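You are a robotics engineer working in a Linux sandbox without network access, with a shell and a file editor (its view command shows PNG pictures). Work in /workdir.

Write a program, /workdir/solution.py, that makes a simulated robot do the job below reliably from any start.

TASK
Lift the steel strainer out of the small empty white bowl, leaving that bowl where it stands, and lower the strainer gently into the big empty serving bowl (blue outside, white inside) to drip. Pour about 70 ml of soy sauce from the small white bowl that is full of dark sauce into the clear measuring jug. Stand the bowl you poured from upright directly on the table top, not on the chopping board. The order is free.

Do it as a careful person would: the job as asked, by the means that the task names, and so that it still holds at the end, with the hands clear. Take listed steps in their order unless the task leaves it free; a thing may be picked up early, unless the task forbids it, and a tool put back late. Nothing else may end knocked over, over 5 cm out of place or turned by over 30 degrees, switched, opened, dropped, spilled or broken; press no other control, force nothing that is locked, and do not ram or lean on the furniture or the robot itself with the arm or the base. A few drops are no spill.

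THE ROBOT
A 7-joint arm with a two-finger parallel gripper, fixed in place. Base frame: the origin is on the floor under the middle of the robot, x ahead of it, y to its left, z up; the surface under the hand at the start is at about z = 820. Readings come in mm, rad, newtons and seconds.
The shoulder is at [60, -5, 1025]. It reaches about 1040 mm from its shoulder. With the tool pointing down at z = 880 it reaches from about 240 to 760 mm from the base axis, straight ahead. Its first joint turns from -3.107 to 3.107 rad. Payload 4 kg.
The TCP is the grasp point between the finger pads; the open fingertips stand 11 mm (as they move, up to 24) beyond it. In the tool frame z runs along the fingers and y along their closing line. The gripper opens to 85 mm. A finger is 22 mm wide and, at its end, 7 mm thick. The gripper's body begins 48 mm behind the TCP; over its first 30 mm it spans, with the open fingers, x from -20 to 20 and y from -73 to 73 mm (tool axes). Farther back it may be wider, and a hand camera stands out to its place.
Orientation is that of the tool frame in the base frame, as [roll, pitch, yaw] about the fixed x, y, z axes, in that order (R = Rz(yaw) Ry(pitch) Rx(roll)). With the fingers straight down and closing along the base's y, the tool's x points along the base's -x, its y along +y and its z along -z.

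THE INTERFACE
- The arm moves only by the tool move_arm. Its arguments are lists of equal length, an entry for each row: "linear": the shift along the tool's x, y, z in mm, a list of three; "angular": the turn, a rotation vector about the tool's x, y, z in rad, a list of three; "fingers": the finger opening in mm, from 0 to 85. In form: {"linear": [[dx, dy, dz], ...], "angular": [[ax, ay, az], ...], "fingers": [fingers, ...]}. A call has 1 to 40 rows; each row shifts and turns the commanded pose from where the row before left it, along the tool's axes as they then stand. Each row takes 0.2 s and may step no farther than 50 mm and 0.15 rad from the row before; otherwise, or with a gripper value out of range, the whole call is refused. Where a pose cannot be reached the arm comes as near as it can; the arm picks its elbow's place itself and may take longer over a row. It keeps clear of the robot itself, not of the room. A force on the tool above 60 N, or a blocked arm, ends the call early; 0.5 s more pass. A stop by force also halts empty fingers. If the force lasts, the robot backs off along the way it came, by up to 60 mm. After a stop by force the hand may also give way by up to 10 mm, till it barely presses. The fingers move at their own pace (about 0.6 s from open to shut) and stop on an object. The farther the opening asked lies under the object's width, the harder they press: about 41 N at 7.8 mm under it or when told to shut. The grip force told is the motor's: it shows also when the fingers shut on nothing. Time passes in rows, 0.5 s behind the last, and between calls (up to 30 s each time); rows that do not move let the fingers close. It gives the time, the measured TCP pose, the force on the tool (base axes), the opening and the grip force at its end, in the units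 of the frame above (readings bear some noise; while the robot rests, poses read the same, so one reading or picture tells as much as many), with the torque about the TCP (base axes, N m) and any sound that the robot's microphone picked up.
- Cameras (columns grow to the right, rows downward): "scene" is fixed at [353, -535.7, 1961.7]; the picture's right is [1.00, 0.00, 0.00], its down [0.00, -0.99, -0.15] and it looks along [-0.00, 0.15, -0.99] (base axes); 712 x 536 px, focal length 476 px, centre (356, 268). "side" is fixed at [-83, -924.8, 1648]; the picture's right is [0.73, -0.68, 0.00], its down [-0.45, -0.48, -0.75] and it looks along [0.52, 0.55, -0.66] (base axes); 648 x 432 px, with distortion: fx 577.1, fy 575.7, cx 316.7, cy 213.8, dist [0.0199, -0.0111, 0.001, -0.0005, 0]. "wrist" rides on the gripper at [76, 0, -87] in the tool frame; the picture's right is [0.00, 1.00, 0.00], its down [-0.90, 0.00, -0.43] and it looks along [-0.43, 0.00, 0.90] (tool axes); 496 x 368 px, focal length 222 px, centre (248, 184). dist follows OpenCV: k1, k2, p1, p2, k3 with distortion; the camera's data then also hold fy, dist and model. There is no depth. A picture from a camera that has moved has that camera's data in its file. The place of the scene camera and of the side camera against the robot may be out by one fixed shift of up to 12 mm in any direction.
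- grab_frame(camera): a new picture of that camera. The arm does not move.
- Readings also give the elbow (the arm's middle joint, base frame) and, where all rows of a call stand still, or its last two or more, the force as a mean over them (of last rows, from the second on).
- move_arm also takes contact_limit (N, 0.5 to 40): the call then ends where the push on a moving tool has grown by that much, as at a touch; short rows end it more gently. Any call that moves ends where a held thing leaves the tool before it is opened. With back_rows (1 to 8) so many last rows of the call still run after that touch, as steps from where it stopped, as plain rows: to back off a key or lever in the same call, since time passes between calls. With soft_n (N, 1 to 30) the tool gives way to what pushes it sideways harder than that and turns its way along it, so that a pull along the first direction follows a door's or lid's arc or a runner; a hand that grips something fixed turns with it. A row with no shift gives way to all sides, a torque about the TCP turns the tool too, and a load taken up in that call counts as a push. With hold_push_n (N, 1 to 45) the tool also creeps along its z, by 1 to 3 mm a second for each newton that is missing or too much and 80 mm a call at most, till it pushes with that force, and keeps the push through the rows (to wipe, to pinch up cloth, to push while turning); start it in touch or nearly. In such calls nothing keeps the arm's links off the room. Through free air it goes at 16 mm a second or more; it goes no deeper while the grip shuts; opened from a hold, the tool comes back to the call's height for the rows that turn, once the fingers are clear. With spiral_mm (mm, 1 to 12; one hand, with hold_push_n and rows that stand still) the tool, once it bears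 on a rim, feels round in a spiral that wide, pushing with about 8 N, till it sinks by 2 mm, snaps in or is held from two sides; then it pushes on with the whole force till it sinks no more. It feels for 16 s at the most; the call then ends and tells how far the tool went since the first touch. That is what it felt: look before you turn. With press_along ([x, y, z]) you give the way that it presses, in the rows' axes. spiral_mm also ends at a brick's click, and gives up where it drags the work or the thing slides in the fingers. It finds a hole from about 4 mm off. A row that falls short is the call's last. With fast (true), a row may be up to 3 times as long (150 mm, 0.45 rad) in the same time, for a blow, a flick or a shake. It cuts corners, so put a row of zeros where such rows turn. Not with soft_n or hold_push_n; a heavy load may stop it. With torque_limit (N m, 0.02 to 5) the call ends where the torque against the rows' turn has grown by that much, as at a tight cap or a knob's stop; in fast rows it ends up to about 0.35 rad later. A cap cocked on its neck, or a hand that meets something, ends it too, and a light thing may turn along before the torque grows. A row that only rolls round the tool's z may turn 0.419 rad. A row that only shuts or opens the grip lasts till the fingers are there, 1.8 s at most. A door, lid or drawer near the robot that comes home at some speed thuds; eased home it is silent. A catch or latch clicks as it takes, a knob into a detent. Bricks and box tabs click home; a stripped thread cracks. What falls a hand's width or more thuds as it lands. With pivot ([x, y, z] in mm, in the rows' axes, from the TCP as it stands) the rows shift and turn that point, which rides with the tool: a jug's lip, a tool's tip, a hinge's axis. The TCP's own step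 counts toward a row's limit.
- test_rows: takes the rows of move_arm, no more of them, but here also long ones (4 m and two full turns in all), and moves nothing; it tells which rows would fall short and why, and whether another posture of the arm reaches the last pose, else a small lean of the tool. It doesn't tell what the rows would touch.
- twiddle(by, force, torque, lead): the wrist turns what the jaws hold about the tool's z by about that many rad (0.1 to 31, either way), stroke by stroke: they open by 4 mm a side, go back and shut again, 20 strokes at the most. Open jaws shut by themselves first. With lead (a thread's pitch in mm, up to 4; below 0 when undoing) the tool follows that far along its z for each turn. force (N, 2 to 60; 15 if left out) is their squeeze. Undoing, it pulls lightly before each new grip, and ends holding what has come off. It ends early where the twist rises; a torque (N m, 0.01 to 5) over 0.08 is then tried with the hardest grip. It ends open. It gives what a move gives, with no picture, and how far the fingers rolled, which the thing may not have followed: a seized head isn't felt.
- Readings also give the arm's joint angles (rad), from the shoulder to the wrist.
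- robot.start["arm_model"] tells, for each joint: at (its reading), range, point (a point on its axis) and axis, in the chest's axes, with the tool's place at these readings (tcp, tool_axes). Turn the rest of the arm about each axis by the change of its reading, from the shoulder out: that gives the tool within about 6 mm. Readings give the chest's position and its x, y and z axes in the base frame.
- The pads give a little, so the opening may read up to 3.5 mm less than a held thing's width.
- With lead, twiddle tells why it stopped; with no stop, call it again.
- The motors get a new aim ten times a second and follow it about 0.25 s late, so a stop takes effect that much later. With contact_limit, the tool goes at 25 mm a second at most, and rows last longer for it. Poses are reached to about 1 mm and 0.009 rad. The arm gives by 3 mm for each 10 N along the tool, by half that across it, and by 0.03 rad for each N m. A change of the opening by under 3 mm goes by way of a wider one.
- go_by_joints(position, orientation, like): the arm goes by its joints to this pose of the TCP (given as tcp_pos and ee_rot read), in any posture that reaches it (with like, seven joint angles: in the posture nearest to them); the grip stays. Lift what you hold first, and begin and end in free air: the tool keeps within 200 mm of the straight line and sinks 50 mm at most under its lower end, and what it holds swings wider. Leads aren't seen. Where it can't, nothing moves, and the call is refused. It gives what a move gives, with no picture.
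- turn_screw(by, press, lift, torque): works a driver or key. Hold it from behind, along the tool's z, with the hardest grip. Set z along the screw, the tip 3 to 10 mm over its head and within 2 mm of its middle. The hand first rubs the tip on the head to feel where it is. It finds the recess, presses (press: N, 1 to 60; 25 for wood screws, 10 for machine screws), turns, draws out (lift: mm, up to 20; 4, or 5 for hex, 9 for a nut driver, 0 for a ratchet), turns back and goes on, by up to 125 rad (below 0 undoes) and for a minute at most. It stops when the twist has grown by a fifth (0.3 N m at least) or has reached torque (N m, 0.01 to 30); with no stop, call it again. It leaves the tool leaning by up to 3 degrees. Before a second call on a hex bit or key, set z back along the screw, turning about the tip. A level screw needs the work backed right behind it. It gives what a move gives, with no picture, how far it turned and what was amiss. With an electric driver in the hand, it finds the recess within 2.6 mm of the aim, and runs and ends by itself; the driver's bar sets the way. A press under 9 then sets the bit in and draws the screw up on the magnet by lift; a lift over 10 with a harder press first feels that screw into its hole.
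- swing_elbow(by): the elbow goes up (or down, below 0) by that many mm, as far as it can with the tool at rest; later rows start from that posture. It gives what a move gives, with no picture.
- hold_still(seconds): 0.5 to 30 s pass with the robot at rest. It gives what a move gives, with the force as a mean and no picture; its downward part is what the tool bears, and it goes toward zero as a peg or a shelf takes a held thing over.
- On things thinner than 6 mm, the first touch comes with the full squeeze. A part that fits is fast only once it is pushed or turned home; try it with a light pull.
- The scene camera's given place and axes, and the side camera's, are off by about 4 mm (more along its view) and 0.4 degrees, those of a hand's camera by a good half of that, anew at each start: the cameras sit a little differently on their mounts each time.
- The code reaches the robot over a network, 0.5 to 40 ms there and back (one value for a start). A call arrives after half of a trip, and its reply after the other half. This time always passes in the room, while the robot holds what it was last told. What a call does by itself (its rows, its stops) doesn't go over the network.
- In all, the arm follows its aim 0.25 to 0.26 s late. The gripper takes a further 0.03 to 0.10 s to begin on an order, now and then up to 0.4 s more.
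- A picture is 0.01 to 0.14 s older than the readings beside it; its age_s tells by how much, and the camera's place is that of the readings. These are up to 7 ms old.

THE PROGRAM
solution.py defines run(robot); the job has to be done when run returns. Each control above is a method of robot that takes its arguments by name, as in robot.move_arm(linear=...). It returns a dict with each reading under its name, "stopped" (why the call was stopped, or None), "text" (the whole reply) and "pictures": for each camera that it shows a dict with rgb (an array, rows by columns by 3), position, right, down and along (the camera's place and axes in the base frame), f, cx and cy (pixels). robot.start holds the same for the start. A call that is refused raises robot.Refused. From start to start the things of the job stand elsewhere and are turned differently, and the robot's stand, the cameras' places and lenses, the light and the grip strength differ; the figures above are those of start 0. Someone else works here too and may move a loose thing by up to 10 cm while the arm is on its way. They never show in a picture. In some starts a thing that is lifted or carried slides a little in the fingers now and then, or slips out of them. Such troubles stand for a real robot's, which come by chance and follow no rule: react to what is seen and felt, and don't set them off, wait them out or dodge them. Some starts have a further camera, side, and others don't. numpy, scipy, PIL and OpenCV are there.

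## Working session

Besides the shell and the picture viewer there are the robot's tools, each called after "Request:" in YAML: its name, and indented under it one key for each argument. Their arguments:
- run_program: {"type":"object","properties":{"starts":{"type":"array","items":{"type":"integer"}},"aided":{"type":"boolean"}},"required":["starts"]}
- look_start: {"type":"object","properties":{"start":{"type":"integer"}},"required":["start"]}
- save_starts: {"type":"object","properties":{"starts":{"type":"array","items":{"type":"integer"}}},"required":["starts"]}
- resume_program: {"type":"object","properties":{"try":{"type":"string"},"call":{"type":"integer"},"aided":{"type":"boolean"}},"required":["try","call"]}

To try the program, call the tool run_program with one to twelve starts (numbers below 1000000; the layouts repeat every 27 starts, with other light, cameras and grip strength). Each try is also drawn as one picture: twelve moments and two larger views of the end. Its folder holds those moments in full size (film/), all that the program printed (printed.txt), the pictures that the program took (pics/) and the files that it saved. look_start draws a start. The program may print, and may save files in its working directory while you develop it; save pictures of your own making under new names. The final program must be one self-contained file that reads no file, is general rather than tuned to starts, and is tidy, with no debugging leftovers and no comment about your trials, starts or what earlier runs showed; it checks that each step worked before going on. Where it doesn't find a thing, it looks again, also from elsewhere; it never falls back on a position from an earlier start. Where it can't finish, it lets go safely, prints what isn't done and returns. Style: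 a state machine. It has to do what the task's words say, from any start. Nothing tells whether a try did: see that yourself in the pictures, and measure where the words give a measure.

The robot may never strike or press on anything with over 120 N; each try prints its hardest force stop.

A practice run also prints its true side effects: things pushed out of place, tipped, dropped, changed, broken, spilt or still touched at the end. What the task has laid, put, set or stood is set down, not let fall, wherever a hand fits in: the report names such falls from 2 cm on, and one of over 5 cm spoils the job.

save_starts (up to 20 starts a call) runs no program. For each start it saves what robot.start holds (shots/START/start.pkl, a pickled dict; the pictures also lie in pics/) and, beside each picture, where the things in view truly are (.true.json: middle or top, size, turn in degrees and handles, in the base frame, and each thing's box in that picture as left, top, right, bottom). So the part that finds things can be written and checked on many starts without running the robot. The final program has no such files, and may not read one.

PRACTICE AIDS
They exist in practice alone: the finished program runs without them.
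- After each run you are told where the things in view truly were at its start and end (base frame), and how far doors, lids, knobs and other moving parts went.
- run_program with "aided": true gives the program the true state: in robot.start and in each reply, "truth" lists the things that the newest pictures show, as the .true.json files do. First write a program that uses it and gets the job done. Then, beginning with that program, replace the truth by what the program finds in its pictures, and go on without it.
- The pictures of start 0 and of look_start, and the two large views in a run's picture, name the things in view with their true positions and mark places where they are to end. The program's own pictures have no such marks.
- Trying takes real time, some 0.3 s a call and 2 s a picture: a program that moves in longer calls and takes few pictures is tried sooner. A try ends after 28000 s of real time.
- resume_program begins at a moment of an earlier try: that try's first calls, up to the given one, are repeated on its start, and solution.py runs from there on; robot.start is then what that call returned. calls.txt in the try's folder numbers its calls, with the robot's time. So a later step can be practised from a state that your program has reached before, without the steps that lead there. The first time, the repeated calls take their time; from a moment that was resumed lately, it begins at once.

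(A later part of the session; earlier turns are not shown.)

View /workdir/dev/t.png

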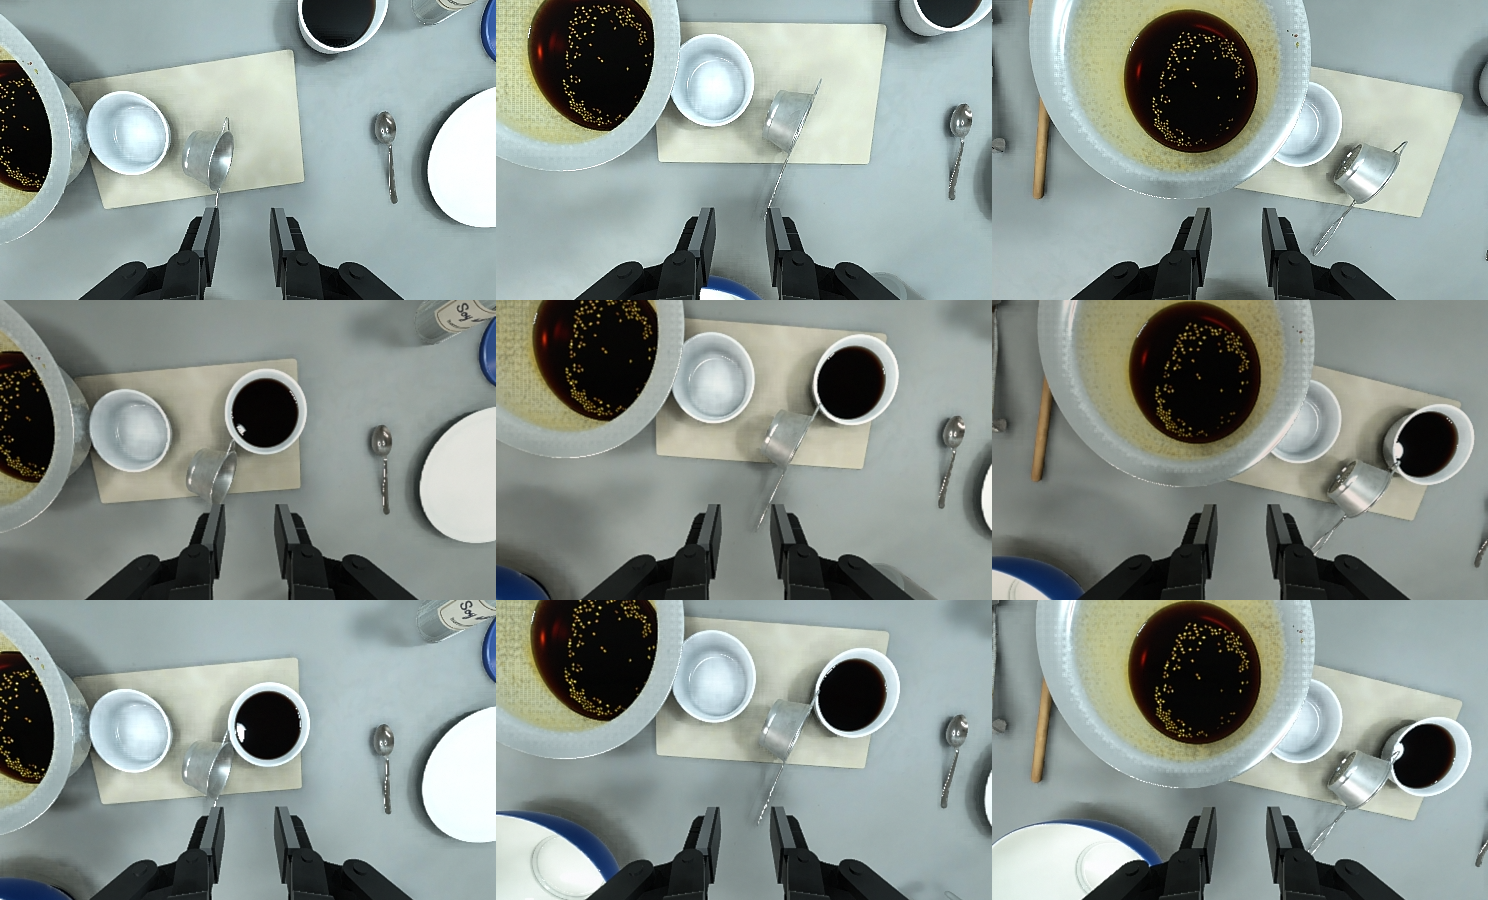

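```bash
cd /workdir; wc -l src/*.py; cat dev/build.sh; cat src/a_head.py src/b_arm.py
```

```text
  111 src/a_head.py
  199 src/b_arm.py
  188 src/c_view.py
  360 src/d_things.py
   72 src/e_map.py
  485 src/f_job.py
 1415 total
cd /workdir; cat src/[a-z]_*.py > dev/sol.py; if [ "$1" = final ]; then cp dev/sol.py solution.py; else cat dev/sol.py dev/hooks.py > solution.py; fi; python3 -m pyflakes dev/sol.py 2>/dev/null || python3 -m py_compile solution.py
"""Move the strainer to the serving bowl, pour 70 ml of soy sauce into the jug, stand the bowl on the table.

Lengths are in mm, angles in rad, forces in N; places are in the robot's base frame.
"""
import enum
import functools
import itertools
from typing import NamedTuple

import cv2
import numpy as np
from scipy import ndimage
from scipy.spatial.transform import Rotation

UP = np.array([0.0, 0.0, 1.0])
DEG = np.pi / 180

TABLE = 820.0                  # height of the table top
BOARD = 4.0                    # thickness of the chopping board
SAFE_HEIGHT = 1100.0           # the empty hand travels at or above this height
VIEWING_HEIGHT = 1045.0        # and looks round from no lower than this

POUR_ML = 70.0
POUR_SLACK_ML = 6.0            # sauce leaves the lip in gulps of about twice this
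SAUCE_N_PER_ML = 1.13 * 9.81e-3
ML_PER_RAD = 4.4 / DEG         # sauce that leaves the bowl for a further tilt, once it flows

FINGERTIP = 24.0               # shut fingertips beyond the TCP
EMPTY_WIDTH = 0.8              # fingers that read less hold nothing
WRIST_CAMERA = np.array([76.0, 0.0, -87.0])
WRIST_CAMERA_PITCH = 0.444

BOWL_RADIUS, BOWL_HEIGHT = 51.0, 42.0
BOWL_WALL = 16 * DEG           # lean of a small bowl's wall under its lip
SAUCE_RADIUS, SAUCE_BELOW_LIP = 43.0, 12.5
JUG_RADIUS, JUG_HEIGHT, JUG_FOOT_RADII = 58.0, 145.0, (41.5, 49.0)
SERVING_RADIUS, SERVING_HEIGHT, SERVING_FLOOR = 123.5, 100.0, 11.0
POT_RADIUS, POT_HEIGHT = 124.5, 111.0
BASKET_RADIUS, BASKET_DEPTH, BASKET_FOOT_RADIUS = 38.5, 46.0, 28.0


class Setback(Exception):
    """A step did not work out."""


# ---------------------------------------------------------------- geometry

def heading(angle):
    """Level unit vector(s) at that angle from the x axis."""
    angle = np.asarray(angle, float)
    return np.stack([np.cos(angle), np.sin(angle), np.zeros_like(angle)], axis=-1)


def bearing(vector):
    return np.arctan2(vector[1], vector[0])


def wrap(angle):
    return (angle + np.pi) % (2 * np.pi) - np.pi


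def spin(rotation_vector):
    return Rotation.from_rotvec(rotation_vector).as_matrix()


def spin_vector(matrix):
    return Rotation.from_matrix(matrix).as_rotvec()


def at_height(point, z):
    return np.array([point[0], point[1], z], float)


def gap(a, b):
    """Distance in plan view."""
    return float(np.hypot(a[0] - b[0], a[1] - b[1]))


class Pose(NamedTuple):
    place: np.ndarray
    axes: np.ndarray

    @staticmethod
    def aimed(place, z_axis, y_axis):
        return Pose(np.array(place, float), np.column_stack([np.cross(y_axis, z_axis), y_axis, z_axis]))

    def __matmul__(self, inner):
        return Pose(self.point(inner.place), self.axes @ inner.axes)

    def inverse(self):
        return Pose(-self.axes.T @ self.place, self.axes.T)

    def point(self, local):
        return self.place + np.asarray(local) @ self.axes.T

    def shifted(self, by):
        return Pose(self.place + by, self.axes)

    def backed(self, distance):
        """Drawn back along its own z axis."""
        return self.shifted(-distance * self.axes[:, 2])

    def toward(self, goal, share):
        turn = spin(share * spin_vector(goal.axes @ self.axes.T))
        return Pose(self.place + share * (goal.place - self.place), turn @ self.axes)

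    def turned(self, rotation_vector, pivot):
        turn = spin(rotation_vector)
        return Pose(pivot + turn @ (self.place - pivot), turn @ self.axes)


# ---------------------------------------------------------------- the arm

class ArmModel:
    """Kinematics from the joint axes that the robot reports."""

    WRIST_TO_TCP = 310.0
    SLACK = np.array([0.12] * 6 + [0.6])     # kept from the joints' ends

    def __init__(self, start):
        model = start["arm_model"]
        chest = Pose(np.array(start["chest position"], float), np.array(start["chest axes"], float).T)
        self.zero = np.array(model["at"])
        self.limits = np.array(model["range"])
        self.points = chest.point(model["point"])
        self.directions = np.array(model["axis"]) @ chest.axes.T
        self.directions /= np.linalg.norm(self.directions, axis=1, keepdims=True)
        tool_axes = Rotation.from_matrix(np.array(model["tool_axes"]).T).as_matrix()
        self.tool = chest @ Pose(np.array(model["tcp"], float), tool_axes)
        self.shoulder = self.points[0]

    def outward(self, point):
        """Bearing of a point as seen from the shoulder."""
        return bearing(point - self.shoulder)

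    def arc(self, start, goal, share):
        """A pose on a way between two that swings round the shoulder."""
        swing = wrap(self.outward(goal.place) - self.outward(start.place)) * UP
        return start.toward(goal.turned(-swing, self.shoulder), share).turned(share * swing, self.shoulder)

    def forward(self, joints):
        """The tool's pose, and a point on each joint's axis with its direction."""
        link, points, directions = Pose(np.zeros(3), np.eye(3)), [], []
        turns = spin(self.directions * (joints - self.zero)[:, None])
        for point, direction, turn in zip(self.points, self.directions, turns):
            points.append(link.point(point))
            directions.append(link.axes @ direction)
            link = link @ Pose(point - turn @ point, turn)
        return link @ self.tool, np.array(points), np.array(directions)

    def posture(self, pose):
        """Joint angles with the elbow up and not leaning back, or None if the pose is not within easy reach."""
        swing = self.outward(pose.backed(self.WRIST_TO_TCP).place)
        joints = np.array([swing, 0.4, 0.0, 1.3, 0.0, 1.4, wrap(bearing(pose.axes[:, 0]) - swing)])
        for _ in range(30):
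            tool, points, directions = self.forward(joints)
            miss = np.r_[(pose.place - tool.place) / 1000, 0.3 * spin_vector(pose.axes @ tool.axes.T), -0.3 * joints[2]]
            if np.abs(miss).max() < 2e-4:
                joints = wrap(joints)
                slack = np.minimum(joints - self.limits[:, 0], self.limits[:, 1] - joints) - self.SLACK
                return joints if slack.min() > 0 and joints[1] > -0.15 and joints[3] > 0.3 else None
            jacobian = np.vstack([np.cross(directions, tool.place - points).T / 1000, 0.3 * directions.T,
                                  0.3 * np.eye(7)[2]])
            step = jacobian.T @ np.linalg.solve(jacobian @ jacobian.T + 1e-5 * np.eye(7), miss)
            joints = joints + step * min(1.0, 0.4 / np.abs(step).max())
        return None

    def reaches(self, *poses):
        """Whether the arm can pass through these poses in turn."""
        last = None
        for pose in poses:
            joints = self.posture(pose)
            if joints is None or (last is not None and np.abs(joints - last).max() > 2.0):
                return False
            last = joints
        return True


class Arm:
    """Moves in base-frame poses and keeps the latest readings."""

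    def __init__(self, robot):
        self.robot = robot
        self.model = ArmModel(robot.start)
        self.reading = robot.start
        self.pose = self.measured
        self.opening = 85.0

    @property
    def measured(self):
        axes = Rotation.from_euler("xyz", self.reading["ee_rot"]).as_matrix()
        return Pose(np.array(self.reading["tcp_pos"], float), axes)

    @property
    def width(self):
        return self.reading["width"]

    def follow(self, poses, **options):
        """Run one row for each pose. Returns why the arm stopped short, or None."""
        for first in range(0, len(poses), 40):
            steps = []
            for pose in poses[first:first + 40]:
                steps.append(self.pose.inverse() @ pose)
                self.pose = pose
            self.reading = self.robot.move_arm(
                linear=[step.place.tolist() for step in steps],
                angular=[spin_vector(step.axes).tolist() for step in steps],
                fingers=[self.opening] * len(steps), **options)
            fell_short = any(key.startswith("out of reach") for key in self.reading)
            if self.reading["stopped"] or fell_short:
                self.pose = self.measured
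                return self.reading["stopped"] or "out of reach"
        return None

    def path(self, goal, step, turn=0.1, pivot=np.zeros(3), eased=True):
        """Poses up to the goal, in which the pivot (tool axes) runs straight, by at most step and turn a row."""
        start, end = self.pose.point(pivot), goal.point(pivot)
        rotation = spin_vector(self.pose.axes.T @ goal.axes)
        angle = np.linalg.norm(rotation)
        rows = max((np.linalg.norm(end - start) + angle * np.linalg.norm(pivot)) / step, angle / turn)
        rows = max(1, int(np.ceil(rows * (np.pi / 2 if eased else 1))))
        shares = np.arange(1, rows + 1) / rows
        if eased:
            shares = (1 - np.cos(np.pi * shares)) / 2
        all_axes = self.pose.axes @ spin(np.outer(shares, rotation))
        return [Pose(start + share * (end - start) - axes @ pivot, axes) for share, axes in zip(shares, all_axes)]

    def glide(self, goal, step=30.0, turn=0.1, pivot=np.zeros(3), **options):
        stop = self.follow(self.path(goal, step, turn, pivot), **options)
        if stop:
            raise Setback(f"a move ended early ({stop})")

    def feel(self, goal, step, force):
        """Go toward the goal slowly. Returns whether a touch ended the move."""
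        return bool(self.follow(self.path(goal, step, eased=False), contact_limit=force))

    def grip(self, *openings):
        for opening in openings:
            self.opening = float(opening)
            self.follow([self.pose])

    def above(self, pose):
        """The pose raised to the travelling height, and moved in or out as far as the reach demands."""
        raised = pose.shifted(max(0.0, SAFE_HEIGHT - pose.place[2]) * UP)
        for inward in sorted(range(-100, 240, 20), key=abs):
            candidate = raised.shifted(-inward * heading(self.model.outward(pose.place)))
            if self.model.reaches(candidate):
                return candidate
        return raised

    def rise(self):
        if self.pose.place[2] < SAFE_HEIGHT - 1:
            self.glide(self.above(self.pose))

    def travel(self, goal):
        """Take the empty hand over everything on the table to the goal. Returns whether there was a way."""
        self.rise()
        over = self.above(goal)
        if not self.swing(over):
            course = bearing(sum(heading(self.model.outward(pose.place)) for pose in (self.pose, over)))
            halfway = Pose.aimed(at_height(self.model.shoulder + 480 * heading(course), SAFE_HEIGHT + 50), -UP,
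                                 heading(course - np.pi / 2))
            if not (self.swing(halfway) and self.swing(over)):
                return False
        if over.place[2] > goal.place[2]:
            self.glide(goal)
        return True

    def swing(self, goal):
        """Go to the goal by the joints. Returns whether there was a way."""
        joints = self.model.posture(goal)
        if joints is None:
            return False
        try:
            self.reading = self.robot.go_by_joints(
                position=goal.place.tolist(), orientation=Rotation.from_matrix(goal.axes).as_euler("xyz").tolist(),
                like=joints.tolist())
        except self.robot.Refused:
            return False
        self.pose = self.measured if self.reading["stopped"] else goal
        if self.reading["stopped"]:
            raise Setback(f"a move ended early ({self.reading['stopped']})")
        return True

    def viewpoint(self, target, distance, dip=90 * DEG, aside=0.0):
        """A pose from which the hand camera sees the target past the fingers, as near that dip as the reach allows."""
        course = self.model.outward(target) + aside
        for change in sorted(np.arange(-48, 37, 6) * DEG, key=abs):
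            sight = np.cos(dip + change) * heading(course) - np.sin(dip + change) * UP
            pitch = dip + change + 12 * DEG - WRIST_CAMERA_PITCH
            pose = Pose.aimed(target - distance * sight, np.cos(pitch) * heading(course) - np.sin(pitch) * UP,
                              heading(course - np.pi / 2))
            pose = pose.shifted(-pose.axes @ WRIST_CAMERA)
            pose = pose.shifted(max(0.0, VIEWING_HEIGHT - pose.place[2]) * UP)
            if self.model.reaches(pose, self.above(pose)):
                return pose
        return None

    def wait(self, seconds):
        self.reading = self.robot.hold_still(seconds=seconds)

    def weight(self):
        self.wait(30)
        return -self.reading["mean force"][2]

    def look(self, camera="wrist"):
        picture = self.robot.grab_frame(camera=camera)["pictures"][camera]
        return View(picture, self.measured if camera == "wrist" else None, self.width)
```

```bash
cd /workdir; cat src/c_view.py src/d_things.py
```

```text
# ---------------------------------------------------------------- pictures

def box_corners(xs, ys, zs):
    return np.array(list(itertools.product(xs, ys, zs)), float)


def circle(radius, z=0.0, points=72):
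    return radius * heading(np.linspace(0, 2 * np.pi, points)) + z * UP


class Edge(enum.Enum):
    """How a closed curve shows in a picture."""

    LIGHT_INSIDE = enum.auto()
    DARK_INSIDE = enum.auto()
    ANY = enum.auto()
    BRIGHT_LINE = enum.auto()
    WIRE = enum.auto()          # a thin line, bright or dark, on an even ground

    def pattern(self, outward):
        """What field() holds on a curve with this outward normal (a complex unit number)."""
        return {Edge.LIGHT_INSIDE: -outward, Edge.DARK_INSIDE: outward}.get(self, outward ** 2)

    def field(self, grey, usable):
        """Per pixel, the direction of such an edge as a complex number that fades out in the grain, and its contrast."""
        gradient = cv2.Sobel(grey, cv2.CV_32F, 1, 0) + 1j * cv2.Sobel(grey, cv2.CV_32F, 0, 1)
        contrast = np.abs(gradient)
        grain = max(3.0 * np.median(contrast[usable]), 8.0) if usable.any() else 8.0
        if self is Edge.ANY:
            power = ndimage.gaussian_filter(contrast ** 2, 0.9)
            return usable * ndimage.gaussian_filter(gradient ** 2, 0.9) / (power + grain ** 2), np.sqrt(power)
        if self in (Edge.BRIGHT_LINE, Edge.WIRE):
            thin = cv2.morphologyEx(grey, cv2.MORPH_TOPHAT, cv2.getStructuringElement(cv2.MORPH_ELLIPSE, (7, 7)))
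            xx, yy, xy = (cv2.Sobel(thin, cv2.CV_32F, *order, ksize=5) / 4 for order in ((2, 0), (0, 2), (1, 1)))
            gradient = (yy - xx - 2j * xy) * (xx + yy < 0)
            contrast, grain = np.abs(gradient), 2 * grain
        return usable * gradient / np.hypot(contrast, grain), contrast


class View:
    """A picture with its camera."""

    def __init__(self, picture, tool=None, opening=0.0):
        axes = np.column_stack([picture[name] for name in ("right", "down", "along")])
        self.camera = Pose(np.array(picture["position"], float), axes)
        self.focal = np.array([picture["f"], picture.get("fy", picture["f"])])
        self.centre = np.array([picture["cx"], picture["cy"]]) - 0.5
        self.distortion = picture.get("dist")
        self.tool = tool
        self.fields = {}
        self.rgb = np.asarray(picture["rgb"], np.float32)
        self.grey = cv2.GaussianBlur(self.rgb.mean(axis=2), (0, 0), 0.7)
        self.white = np.percentile(self.grey, 99)
        self.usable = np.zeros(self.grey.shape, np.uint8)
        self.usable[2:-2, 2:-2] = 1
        if tool is not None:
            self.mask_fingers(opening / 2)

    def wires(self):
        ground = cv2.medianBlur(self.rgb.astype(np.uint8), 11)
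        uneven = cv2.morphologyEx(ground, cv2.MORPH_GRADIENT, np.ones((9, 9), np.uint8)).max(axis=2)
        thin = np.abs(self.rgb - ground).mean(axis=2) * np.clip(2 - uneven / 9, 0, 1)
        return cv2.GaussianBlur(thin.astype(np.float32), (0, 0), 1.0)

    def brightness(self, edge):
        """The image in which to look for that kind of edge."""
        return self.wires if edge is Edge.WIRE else self.grey

    def mask_fingers(self, half):
        for side in (-1, 1):
            pad = box_corners((-13, 13), (side * (half - 2), side * (half + 15)), (-20, FINGERTIP + 1))
            links = np.vstack([box_corners((-15, 15), (side * (half - 2), side * (half + 16)), (-15,)),
                               box_corners((-15, 15), (side * (half - 2), side * (half + 30)), (-26,)),
                               box_corners((-21, 21), (0, side * 72), (-70,))])
            self.hide(self.tool.point(pad))
            self.hide(self.tool.point(links))

    def hide(self, points):
        """Leave out what the hull of these points covers."""
        cv2.fillConvexPoly(self.usable, cv2.convexHull(self.project(points).round().astype(np.int32)), 0)
        self.fields.clear()

    def project(self, points):
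        local = (points - self.camera.place) @ self.camera.axes
        flat = np.clip(local[..., :2] / np.maximum(local[..., 2:], 1e-3), -2.0, 2.0)
        if self.distortion is not None:
            k1, k2, p1, p2, k3 = self.distortion
            x, y = flat[..., 0], flat[..., 1]
            r2 = np.minimum(x * x + y * y, 1.0)
            stretch = 1 + r2 * (k1 + r2 * (k2 + r2 * k3))
            flat = np.stack([x * stretch + 2 * p1 * x * y + p2 * (r2 + 2 * x * x),
                             y * stretch + 2 * p2 * x * y + p1 * (r2 + 2 * y * y)], axis=-1)
        return (self.centre + self.focal * flat).astype(np.float32)

    @staticmethod
    def sample(image, pixels):
        """The image's values at a table of pixels; zero outside."""
        return cv2.remap(np.asarray(image, np.float32), pixels, None, cv2.INTER_LINEAR)

    def trace(self, curves, edge):
        """How well edges follow each of many counter-clockwise curves (curve, point, xyz).

        Returns the agreement (up to 1), the same weighted by contrast, and the share of each curve in view.
        """
        if edge not in self.fields:
            field, contrast = edge.field(self.brightness(edge), self.usable > 0)
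            self.fields[edge] = np.dstack([field.real, field.imag, np.sqrt(contrast), self.usable]).astype(np.float32)
        pixels = self.project(curves)
        along = np.gradient(pixels[..., 0] + 1j * pixels[..., 1], axis=1)
        wanted = edge.pattern(1j * along / (np.abs(along) + 1e-6))
        real, imaginary, contrast, usable = self.sample(self.fields[edge], pixels).transpose(2, 0, 1)
        agreement = real * wanted.real + imaginary * wanted.imag
        return agreement.mean(axis=1), (agreement * contrast).mean(axis=1), usable.mean(axis=1)


def judge(views, outlines):
    """View.trace averaged over views and over a list of (curves, edge), with the agreement of what is in view."""
    agreement, strength, seen = np.mean([view.trace(*outline) for view in views for outline in outlines], axis=0)
    return agreement / np.maximum(seen, 0.25), strength, seen


def fit(views, outlines, start, spans):
    """Search round start, by ever narrower sampling, for the values that lay outlines(values) best on the pictures.

    outlines gives a list of (curves, edge) for a table of values.
    Returns the values, the agreement of what is in view, and the share in view.
    """
    dice = np.random.default_rng(0)
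    values = np.vstack([start, start + dice.uniform(-1, 1, (900, len(start))) * spans])
    for _ in range(7):
        agreement, strength, seen = judge(views, outlines(values))
        ranking = np.argsort(-strength)[:20]
        best = values[ranking]
        values = np.vstack([best, dice.multivariate_normal(best[:8].mean(axis=0), 1.5 * np.cov(best.T), 300)])
    return best[0], agreement[ranking[0]], seen[ranking[0]]


class Grid:
    """Square cells over a patch of the table."""

    def __init__(self, centre, reach, cell):
        steps = np.arange(-reach, reach + cell, cell)
        self.cell = cell
        self.points = np.stack([*np.meshgrid(centre[0] + steps, centre[1] + steps), np.zeros((len(steps),) * 2)], -1)

    def distances(self, place):
        return np.linalg.norm(self.points[..., :2] - place[:2], axis=-1)

    def within(self, place, radius):
        return self.distances(place) < radius

    def offsets(self, radius):
        steps = np.arange(-int(radius / self.cell) - 3, int(radius / self.cell) + 4) * self.cell
        return steps[None, :] + 1j * steps[:, None]

    def mean_over(self, field, weights):
        """Round every cell, the real part of the field's mean under complex weights."""
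        total = sum(cv2.filter2D(part(field).astype(np.float32), -1, part(weights), borderType=cv2.BORDER_CONSTANT)
                    for part in (np.real, np.imag) if part(weights).any())
        return total / np.abs(weights).sum()

    def edges(self, view, z, edge):
        """The view's edges (as by Edge.field) as they would run at height z."""
        pixels = view.project(self.points + z * UP)
        usable = ndimage.binary_erosion(view.sample(view.usable, pixels) > 0.99, iterations=2)
        return edge.field(view.sample(view.brightness(edge), pixels), usable)[0]

    def ring(self, view, radius, z, edge):
        """For every cell, how well the view shows a level circle round it at height z."""
        field = self.edges(view, z, edge)
        offsets = self.offsets(radius)
        band = np.exp(-0.5 * ((np.abs(offsets) - radius) / (0.6 * self.cell)) ** 2)
        return np.maximum(self.mean_over(field, band * edge.pattern(np.exp(1j * np.angle(offsets)))), 0.0)

    def share(self, view, mask, radius, z):
        """For every cell, the share of the visible disc round it at height z that the mask covers."""
        pixels = view.project(self.points + z * UP)
        disc = (np.abs(self.offsets(radius)) < radius) * 1.0
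        covered, seen = (self.mean_over(view.sample(image, pixels), disc) for image in (mask * view.usable, view.usable))
        return covered / np.maximum(seen, 0.2)

    def peaks(self, score, count, apart=30.0):
        """The cells (row, column) of the highest local maxima, best first."""
        crests = (score == ndimage.maximum_filter(score, 2 * int(apart / self.cell) + 1)) & (score > 0)
        return [tuple(cell) for cell in np.argwhere(crests)[np.argsort(-score[crests])[:count]]]


# ---------------------------------------------------------------- the things
# For each kind, signs() maps where a view suggests it, and measure() fits its outline to a close view
# near a guess. That gives the pose of the middle of its rim, or None if it is not there.

class Grip(NamedTuple):
    """A way to hold a thing. Poses, places and moves are in the thing's frame."""

    tool: Pose
    pinch: tuple
    play: np.ndarray    # the slides that it allows: rows of a turn about the pinch and a shift
    opening: float      # of the fingers on their way in
    closing: tuple      # the openings through which they shut
    widths: tuple       # the least and most that they may then read
    release: tuple      # the openings through which they let go
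    roll: float = 0.0   # about its x axis, with which the thing is put down


def upright(place, yaw=0.0):
    return Pose(np.array(place, float), spin(yaw * UP))


def fit_rings(view, rings, guess):
    """Fit level circles (radius, height, edge) with a common axis. The camera may sit a little nearer or farther."""
    def outlines(values):
        return [(circle(radius, z) + values[:, None], edge) for radius, z, edge in rings]

    return fit([view], outlines, at_height(guess, 0.0), (9, 9, 8))


def share_of(view, mask, centre, radii):
    """The share of the visible part of these level circles that the mask covers."""
    pixels = view.project(centre + np.array([circle(radius, points=36) for radius in radii]))
    return view.sample(mask * view.usable, pixels).sum() / max(view.sample(view.usable, pixels).sum(), 1.0)


def sauce_mask(view):
    return view.rgb[..., 2] < 0.25 * view.white


class ServingBowl:
    name, top, view_distance = "serving bowl", TABLE + SERVING_HEIGHT, 330.0
    rim = (SERVING_RADIUS, top, Edge.ANY)

    @classmethod
    def signs(cls, view, grid):
        pale = grid.share(view, view.grey > 0.5 * view.white, 0.85 * SERVING_RADIUS, cls.top)
        return grid.ring(view, *cls.rim) * np.clip(3 * pale - 1.5, 0, 1)

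    @classmethod
    def measure(cls, view, guess):
        xy, agreement, seen = fit_rings(view, [cls.rim], guess)
        place = at_height(xy, cls.top)
        saucy = share_of(view, sauce_mask(view), place, (20, 40, 60, 80))
        pale = share_of(view, view.grey > 0.5 * view.white, place, (80, 95, 110))
        cls.note = (agreement, seen, saucy, pale)
        return upright(place) if agreement > 0.7 and seen > 0.3 and saucy < 0.15 and pale > 0.6 else None


class Pot:
    name, top = "pot", TABLE + POT_HEIGHT
    rim = (POT_RADIUS, top, Edge.ANY)

    @classmethod
    def signs(cls, view, grid):
        return grid.ring(view, *cls.rim) * (grid.share(view, sauce_mask(view), POT_RADIUS, cls.top) > 0.05)

    @classmethod
    def measure(cls, view, guess):
        xy, agreement, seen = fit_rings(view, [cls.rim], guess)
        cls.note = (agreement, seen)
        return upright(at_height(xy, cls.top)) if agreement > 0.6 and seen > 0.3 else None


class Jug:
    name, top, view_distance = "measuring jug", TABLE + JUG_HEIGHT, 260.0
    rim = (JUG_RADIUS, top, Edge.ANY)
    empty_foot = [(JUG_FOOT_RADII[0], TABLE + 4, Edge.DARK_INSIDE), (JUG_FOOT_RADII[1], TABLE + 4, Edge.LIGHT_INSIDE)]
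    wet_foot = [(JUG_FOOT_RADII[1], TABLE + 8, Edge.DARK_INSIDE)]

    @classmethod
    def signs(cls, view, grid):
        empty, wet = (np.mean([grid.ring(view, *ring) for ring in rings], axis=0) for rings in (cls.empty_foot, cls.wet_foot))
        wet *= grid.share(view, sauce_mask(view), 35.0, TABLE + 8)
        return np.sqrt(grid.ring(view, *cls.rim) * ndimage.maximum_filter(np.maximum(empty, wet), 3))

    @classmethod
    def holds_sauce(cls, view, place):
        return share_of(view, sauce_mask(view), at_height(place, TABLE + 8), (10, 20, 30)) > 0.5

    @classmethod
    def still_at(cls, view, place):
        """Whether as much of the rim as shows past the held bowl is where it was."""
        _, agreement, _ = fit_rings(view, [cls.rim], place)
        cls.note = agreement
        return agreement > 0.5

    @classmethod
    def measure(cls, view, guess):
        foot = cls.wet_foot if cls.holds_sauce(view, guess) else cls.empty_foot
        xy, agreement, seen = fit_rings(view, [cls.rim] * len(foot) + foot, guess)
        cls.note = (agreement, seen)
        return upright(at_height(xy, cls.top)) if agreement > 0.6 and seen > 0.3 else None


class SauceBowl:
    """In the hand, its x axis points at the pinch."""

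    name, top, view_distance = "sauce bowl", TABLE + BOWL_HEIGHT + BOARD / 2, 330.0
    footprint, carry_height = BOWL_RADIUS, 1070.0
    lip = (BOWL_RADIUS, top, Edge.LIGHT_INSIDE)
    outline = [(circle(BOWL_RADIUS, points=96), Edge.LIGHT_INSIDE)]
    body = np.vstack([circle(BOWL_RADIUS + 3), circle(0.75 * BOWL_RADIUS, -BOWL_HEIGHT)])

    @classmethod
    def signs(cls, view, grid):
        sauce = grid.ring(view, SAUCE_RADIUS, cls.top - SAUCE_BELOW_LIP, Edge.DARK_INSIDE)
        dark = grid.share(view, sauce_mask(view), 30.0, cls.top - SAUCE_BELOW_LIP)
        return (2 * grid.ring(view, *cls.lip) + sauce) / 3 * np.clip(3 * dark - 0.3, 0, 1)

    @classmethod
    def measure(cls, view, guess):
        xy, agreement, seen = fit_rings(view, [cls.lip], guess)
        place = xy + cls.top * UP
        dark = share_of(view, sauce_mask(view), place - SAUCE_BELOW_LIP * UP, (10, 20, 30))
        white = share_of(view, (view.grey > 0.5 * view.white) & (view.rgb.min(axis=2) > 0.75 * view.rgb.max(axis=2)),
                         place, (48, 49))
        cls.note = (agreement, seen, dark, white)
        return upright(at_height(xy, cls.top)) if agreement > 0.7 and seen > 0.5 and dark > 0.3 and white > 0.6 else None

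    @classmethod
    def confirm(cls, view, pose):
        seen = cls.measure(view, pose.place)
        return seen and Pose(at_height(seen.place, pose.place[2]), pose.axes)

    @staticmethod
    def depth(roll):
        return BOWL_HEIGHT

    @classmethod
    def on_board(cls, view, place, table_colour):
        """Whether the surface round the bowl is warmer in colour or lighter than the table."""
        smooth = cv2.GaussianBlur(view.rgb, (0, 0), 1.5) + 1
        warmer = np.log(smooth[..., 0] / smooth[..., 2] * table_colour[2] / table_colour[0]) > 0.07
        share = share_of(view, warmer | (view.grey > 248), at_height(place, TABLE), (62, 66))
        cls.note = (share,)
        return share > 0.4

    @staticmethod
    def grip(side, lean):
        """A pinch on the wall, leaning sideways by lean."""
        normal, tangent, up_the_wall = spin((0.0, BOWL_WALL, 0.0)).T
        tips = Pose.aimed((43.7, 0.0, -17.0 + 4 * abs(np.sin(lean))), -up_the_wall, side * normal)
        tool = tips.turned(lean * side * normal, tips.place).backed(FINGERTIP)
        play = np.array([(*(10 * DEG * normal), 0, 0, 0), (*(10 * DEG * tangent), 0, 0, 0), (0, 0, 0, *(7 * up_the_wall))])
        return Grip(tool, (45.5, 0.0, -7.0), play, 30, (17, 13, 9, 0), (2.5, 10), (11, 26))


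def wire(corners, points=24):
    """A curve through the corners, with evenly spaced points."""
    run = np.r_[0, np.cumsum(np.linalg.norm(np.diff(corners, axis=0), axis=1))]
    return np.column_stack([np.interp(np.linspace(0, run[-1], points), run, values) for values in np.transpose(corners)])


class Strainer:
    """Its x axis runs along the handle."""

    name, top, view_distance = "strainer", TABLE + 53.0, 270.0
    footprint, carry_height, length = 90.0, 1025.0, 148.0
    half_handle = np.array([(48, 1.5, 0), (69, 1.5, 0), (80, 7, 0), (90, 11, 0), (100, 13, 0), (112, 13.5, 0),
                            (128, 13, 0), (138, 11, 0), (145, 6.5, 0), (length, 0, 0)])
    curves = [wire(half_handle), wire(half_handle * (1, -1, 1)), circle(BASKET_RADIUS, points=48),
              circle(BASKET_FOOT_RADIUS, 2 - BASKET_DEPTH, 48)]
    flank = np.array([(BASKET_RADIUS - 2, 0, -4), (BASKET_FOOT_RADIUS, 0, 4 - BASKET_DEPTH)])
    hook = wire([(-36, 14, 0), (-53, 3, 0), (-53, -3, 0), (-36, -14, 0)], 8)
    wires = [(curve, Edge.BRIGHT_LINE) for curve in curves[:3]]
    outline = [(curve, Edge.ANY) for curve in curves]
    handle_sketch = [(curve[::2], Edge.WIRE) for curve in curves[:2]]
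    basket_sketch = [(curve, Edge.ANY) for curve in (curves[2][::2], curves[3][::2], hook,
                                                     wire(flank, 6), wire(flank * (-1, 1, 1), 6))]
    # Ways in which it may come to rest: roll, pitch, and the height of the middle of its rim over the table.
    lies = [(0, 0, height) for height in (48, 70, 90, POT_HEIGHT)] + [(np.pi, 0, 3)] + [
        (side * roll * DEG, pitch * DEG, height)
        for roll, pitch, height in ((25, 8, 53), (50, 18, 53), (76, 14, 42)) for side in (1, -1)]
    body = np.vstack([circle(BASKET_RADIUS + 3), circle(BASKET_FOOT_RADIUS + 3, -BASKET_DEPTH)])

    @staticmethod
    def pose(values):
        return Pose(values[:3], Rotation.from_euler("ZYX", values[3:]).as_matrix())

    @classmethod
    def laid(cls, values, parts=None):
        """Its wires, or other parts, for rows of x, y, z, yaw, pitch and roll."""
        turns = Rotation.from_euler("ZYX", values[:, 3:]).as_matrix().transpose(0, 2, 1)
        return [(curve @ turns + values[:, None, :3], edge) for curve, edge in parts or cls.wires]

    @classmethod
    def handle(cls, view, place):
        """The upright pose (as for laid) in which both sides of a handle show best, and how well."""
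        values = np.array([(place[0], place[1], cls.top, yaw, 0, 0) for yaw in np.arange(360) * DEG])
        both = np.min([view.trace(*outline)[0] for outline in cls.laid(values)[:2]], axis=0)
        return values[both.argmax()], max(both.max(), 0.0)

    @classmethod
    def signs(cls, view, grid):
        rim = grid.ring(view, BASKET_RADIUS, cls.top, Edge.BRIGHT_LINE)
        score = np.zeros_like(rim)
        for cell in grid.peaks(rim, 40, apart=5.0):
            score[cell] = np.sqrt(rim[cell] * cls.handle(view, grid.points[cell])[1])
        return score

    @classmethod
    def measure(cls, view, guess):
        best, agreement, seen = fit([view], cls.laid, cls.handle(view, guess)[0], (6, 6, 8, 3 * DEG, 0, 0))
        weakest = min(view.trace(*outline)[0][0] for outline in cls.laid(best[None]))
        cls.note = (agreement, seen, weakest, best[2])
        best[2] = cls.top
        return cls.pose(best) if agreement > 0.38 and weakest > 0.2 and seen > 0.5 else None

    @classmethod
    def confirm(cls, view, pose):
        start = np.r_[pose.place, Rotation.from_matrix(pose.axes).as_euler("ZYX")]
        best, agreement, seen = fit([view], cls.laid, start, (7, 7, 10, 3 * DEG, 0, 0))
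        cls.note = (agreement, seen, *(best - start)[:3])
        best[2] = start[2]
        return cls.pose(best) if agreement > 0.3 else None

    @staticmethod
    def depth(roll):
        """How far the lowest point lies under the middle of the rim."""
        across = abs(np.sin(roll))
        return max(BASKET_RADIUS * across, BASKET_FOOT_RADIUS * across + BASKET_DEPTH * np.cos(roll), 1.5)

    @classmethod
    def hunches(cls, view, near, roll, pitch, height):
        """Poses (as for laid) in that way of lying which put a side of the handle's loop along a wire in the view."""
        grid, found = Grid(near, 230.0, 1.5), []
        loop = Rotation.from_euler("YX", (pitch, roll)).apply([(112, 13.5, 0), (112, -13.5, 0)])
        for ahead, aside, up in loop:
            field = grid.edges(view, TABLE + height + up, Edge.WIRE).ravel()
            strongest = np.argsort(-np.abs(field))[:1000]
            for turn in (-97, -90, -83, 83, 90, 97):
                yaws = np.angle(field[strongest]) / 2 + turn * DEG
                places = grid.points.reshape(-1, 3)[strongest] - ahead * heading(yaws) - aside * heading(yaws + np.pi / 2)
                found.append(np.column_stack([places[:, :2], np.full(len(yaws), TABLE + height), yaws,
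                                              np.tile((pitch, roll), (len(yaws), 1))]))
        return np.vstack(found)

    @classmethod
    def merit(cls, views, values):
        """How well both the handle and the basket show in each of these poses."""
        handle, basket = (np.mean([view.trace(*outline)[0] for view in views for outline in cls.laid(values, parts)], axis=0)
                          for parts in (cls.handle_sketch, cls.basket_sketch))
        return np.sqrt(np.maximum(handle, 0) * np.maximum(basket, 0))

    @classmethod
    def fallen(cls, views, near):
        """Find it however it has come to lie, in views from several places."""
        def best_of(values, witnesses, count):
            return np.array(values)[np.argsort(-cls.merit(witnesses, np.array(values)))[:count]]

        def refined(start):
            return fit(views, lambda values: cls.laid(values, 2 * cls.handle_sketch + cls.basket_sketch), start,
                       (6, 6, 9, 4 * DEG, 6 * DEG, 14 * DEG))[0]

        fits = []
        for lie in cls.lies:
            shortlist = np.vstack([best_of(cls.hunches(view, near, *lie), [view], 200) for view in views])
            fits.append(refined(best_of(shortlist, views, 1)[0]))
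        best = best_of([refined(values) for values in best_of(fits, views, 4)], views, 1)
        cls.note = (np.r_[best[0, :3], best[0, 3:] / DEG].round(), cls.merit(views, best))
        return cls.pose(best[0]) if cls.merit(views, best)[0] > 0.24 else None

    @staticmethod
    def lies_in(view, serving_bowl):
        """Whether the smooth inside of the serving bowl holds a patch as big as the basket."""
        grid = Grid(serving_bowl, 120.0, 2.0)
        rough = grid.share(view, 1 - plain_mask(view), BASKET_FOOT_RADIUS, TABLE + 35)
        Strainer.rough = rough[grid.within(serving_bowl, 70.0)].max()
        return rough[grid.within(serving_bowl, 70.0)].max() > 0.8

    @staticmethod
    def grip(roll, side, lean):
        """A pinch from above, leaning away from the basket, on the strainer that lies rolled so about its handle."""
        def tool(pinch, short, held_roll):
            aim = Pose.aimed(np.zeros(3), (-np.sin(lean), 0.0, -np.cos(lean)), (0.0, side, 0.0))
            return Pose(np.array(pinch, float), spin((-held_roll, 0.0, 0.0))) @ aim.backed(short), pinch

        slides = np.diag([14 * DEG] * 3 + [5.0] * 3)
        if abs(roll) < 35 * DEG:        # across the loop
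            return Grip(*tool((112, 0, -1), 8.0, 0.0), slides[[0, 1, 3, 5]], 48, (37, 32, 0), (24, 33), (34, 40))
        if abs(roll) < 135 * DEG:       # flat on the loop, to be put down so nearly upright that it rights itself
            return Grip(*tool((82, 0, 0), 12.0, roll), slides[[2, 3, 4]], 40, (24, 12, 0), (0.8, 8), (12, 26),
                        np.sign(roll) * 25 * DEG)
        # round the upturned basket
        return Grip(*tool((0, 0, -16), 12.0, np.pi), slides[[1, 5]], 85, (76, 0), (55, 78), (78, 85), np.pi)


def likely_places(kind, views, grid, count):
    """The places in the grid that the views together suggest most."""
    total = sum(ndimage.maximum_filter(kind.signs(view, grid), int((12 if view.tool else 30) / grid.cell)) ** 2
                for view in views)
    kind.total = total = ndimage.gaussian_filter(total, 2)
    return [at_height(grid.points[cell], kind.top) for cell in grid.peaks(total, count)]


def spot(kind, view, near, reach=130.0):
    """Find a thing in one close view, within reach of where it is expected."""
    grid = Grid(near, reach + 130.0, 1.5)
    signs = kind.signs(view, grid) * grid.within(near, reach)
    for cell in grid.peaks(signs, 3, apart=10.0):
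        pose = kind.measure(view, grid.points[cell])
        if pose:
            return pose
    return None


class Hold:
    """A thing in the fingers, whose slides the hand camera follows."""

    def __init__(self, kind, grip, view):
        """Call it while the thing still stands, so that the camera's own offset can be told from a slide."""
        self.kind, self.grip, self.inside = kind, grip, grip.tool.inverse()
        self.lie = Pose(np.zeros(3), spin((grip.roll, 0.0, 0.0)))
        self.depth = kind.depth(grip.roll)
        self.offset = np.zeros(3)
        move, self.first_agreement = self.search(view, 7.0 * np.eye(6)[3:])
        self.offset = self.inside.axes @ move[3:]

    def as_seen(self, view):
        return view.tool @ self.inside.shifted(self.offset)

    def outlines(self, view, moves):
        """The thing's outline after each move: a turn about the pinch and a shift, in its own axes."""
        pose, pinch = self.as_seen(view), np.array(self.grip.pinch)
        turns = spin(moves[:, :3]).transpose(0, 2, 1)
        return [(pose.point((curve - pinch) @ turns + pinch + moves[:, None, 3:]), edge)
                for curve, edge in self.kind.outline]

    def search(self, view, play):
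        """The mix of the moves in play that fits the view best, and how well."""
        mix, agreement, _ = fit([view], lambda mixes: self.outlines(view, mixes @ play), np.zeros(len(play)), 1.0)
        return mix @ play, agreement

    def update(self, view):
        move, agreement = self.search(view, self.grip.play)
        unmoved = judge([view], self.outlines(view, np.zeros((1, 6))))[0][0]
        self.note = (move, agreement)
        slid = np.linalg.norm(move[:3]) > 1.2 * DEG or np.linalg.norm(move[3:]) > 2.5
        if slid and unmoved < 0.88 * agreement and agreement > 0.6 * self.first_agreement:
            self.inside @= Pose(move[3:], np.eye(3)).turned(move[:3], self.grip.pinch + move[3:])

    def hide_in(self, view):
        view.hide(self.as_seen(view).point(self.kind.body))
        return view

    def tool_for(self, pose):
        return pose @ self.lie @ self.inside.inverse()

    def pose_at(self, tool):
        return tool @ self.inside @ self.lie.inverse()
```

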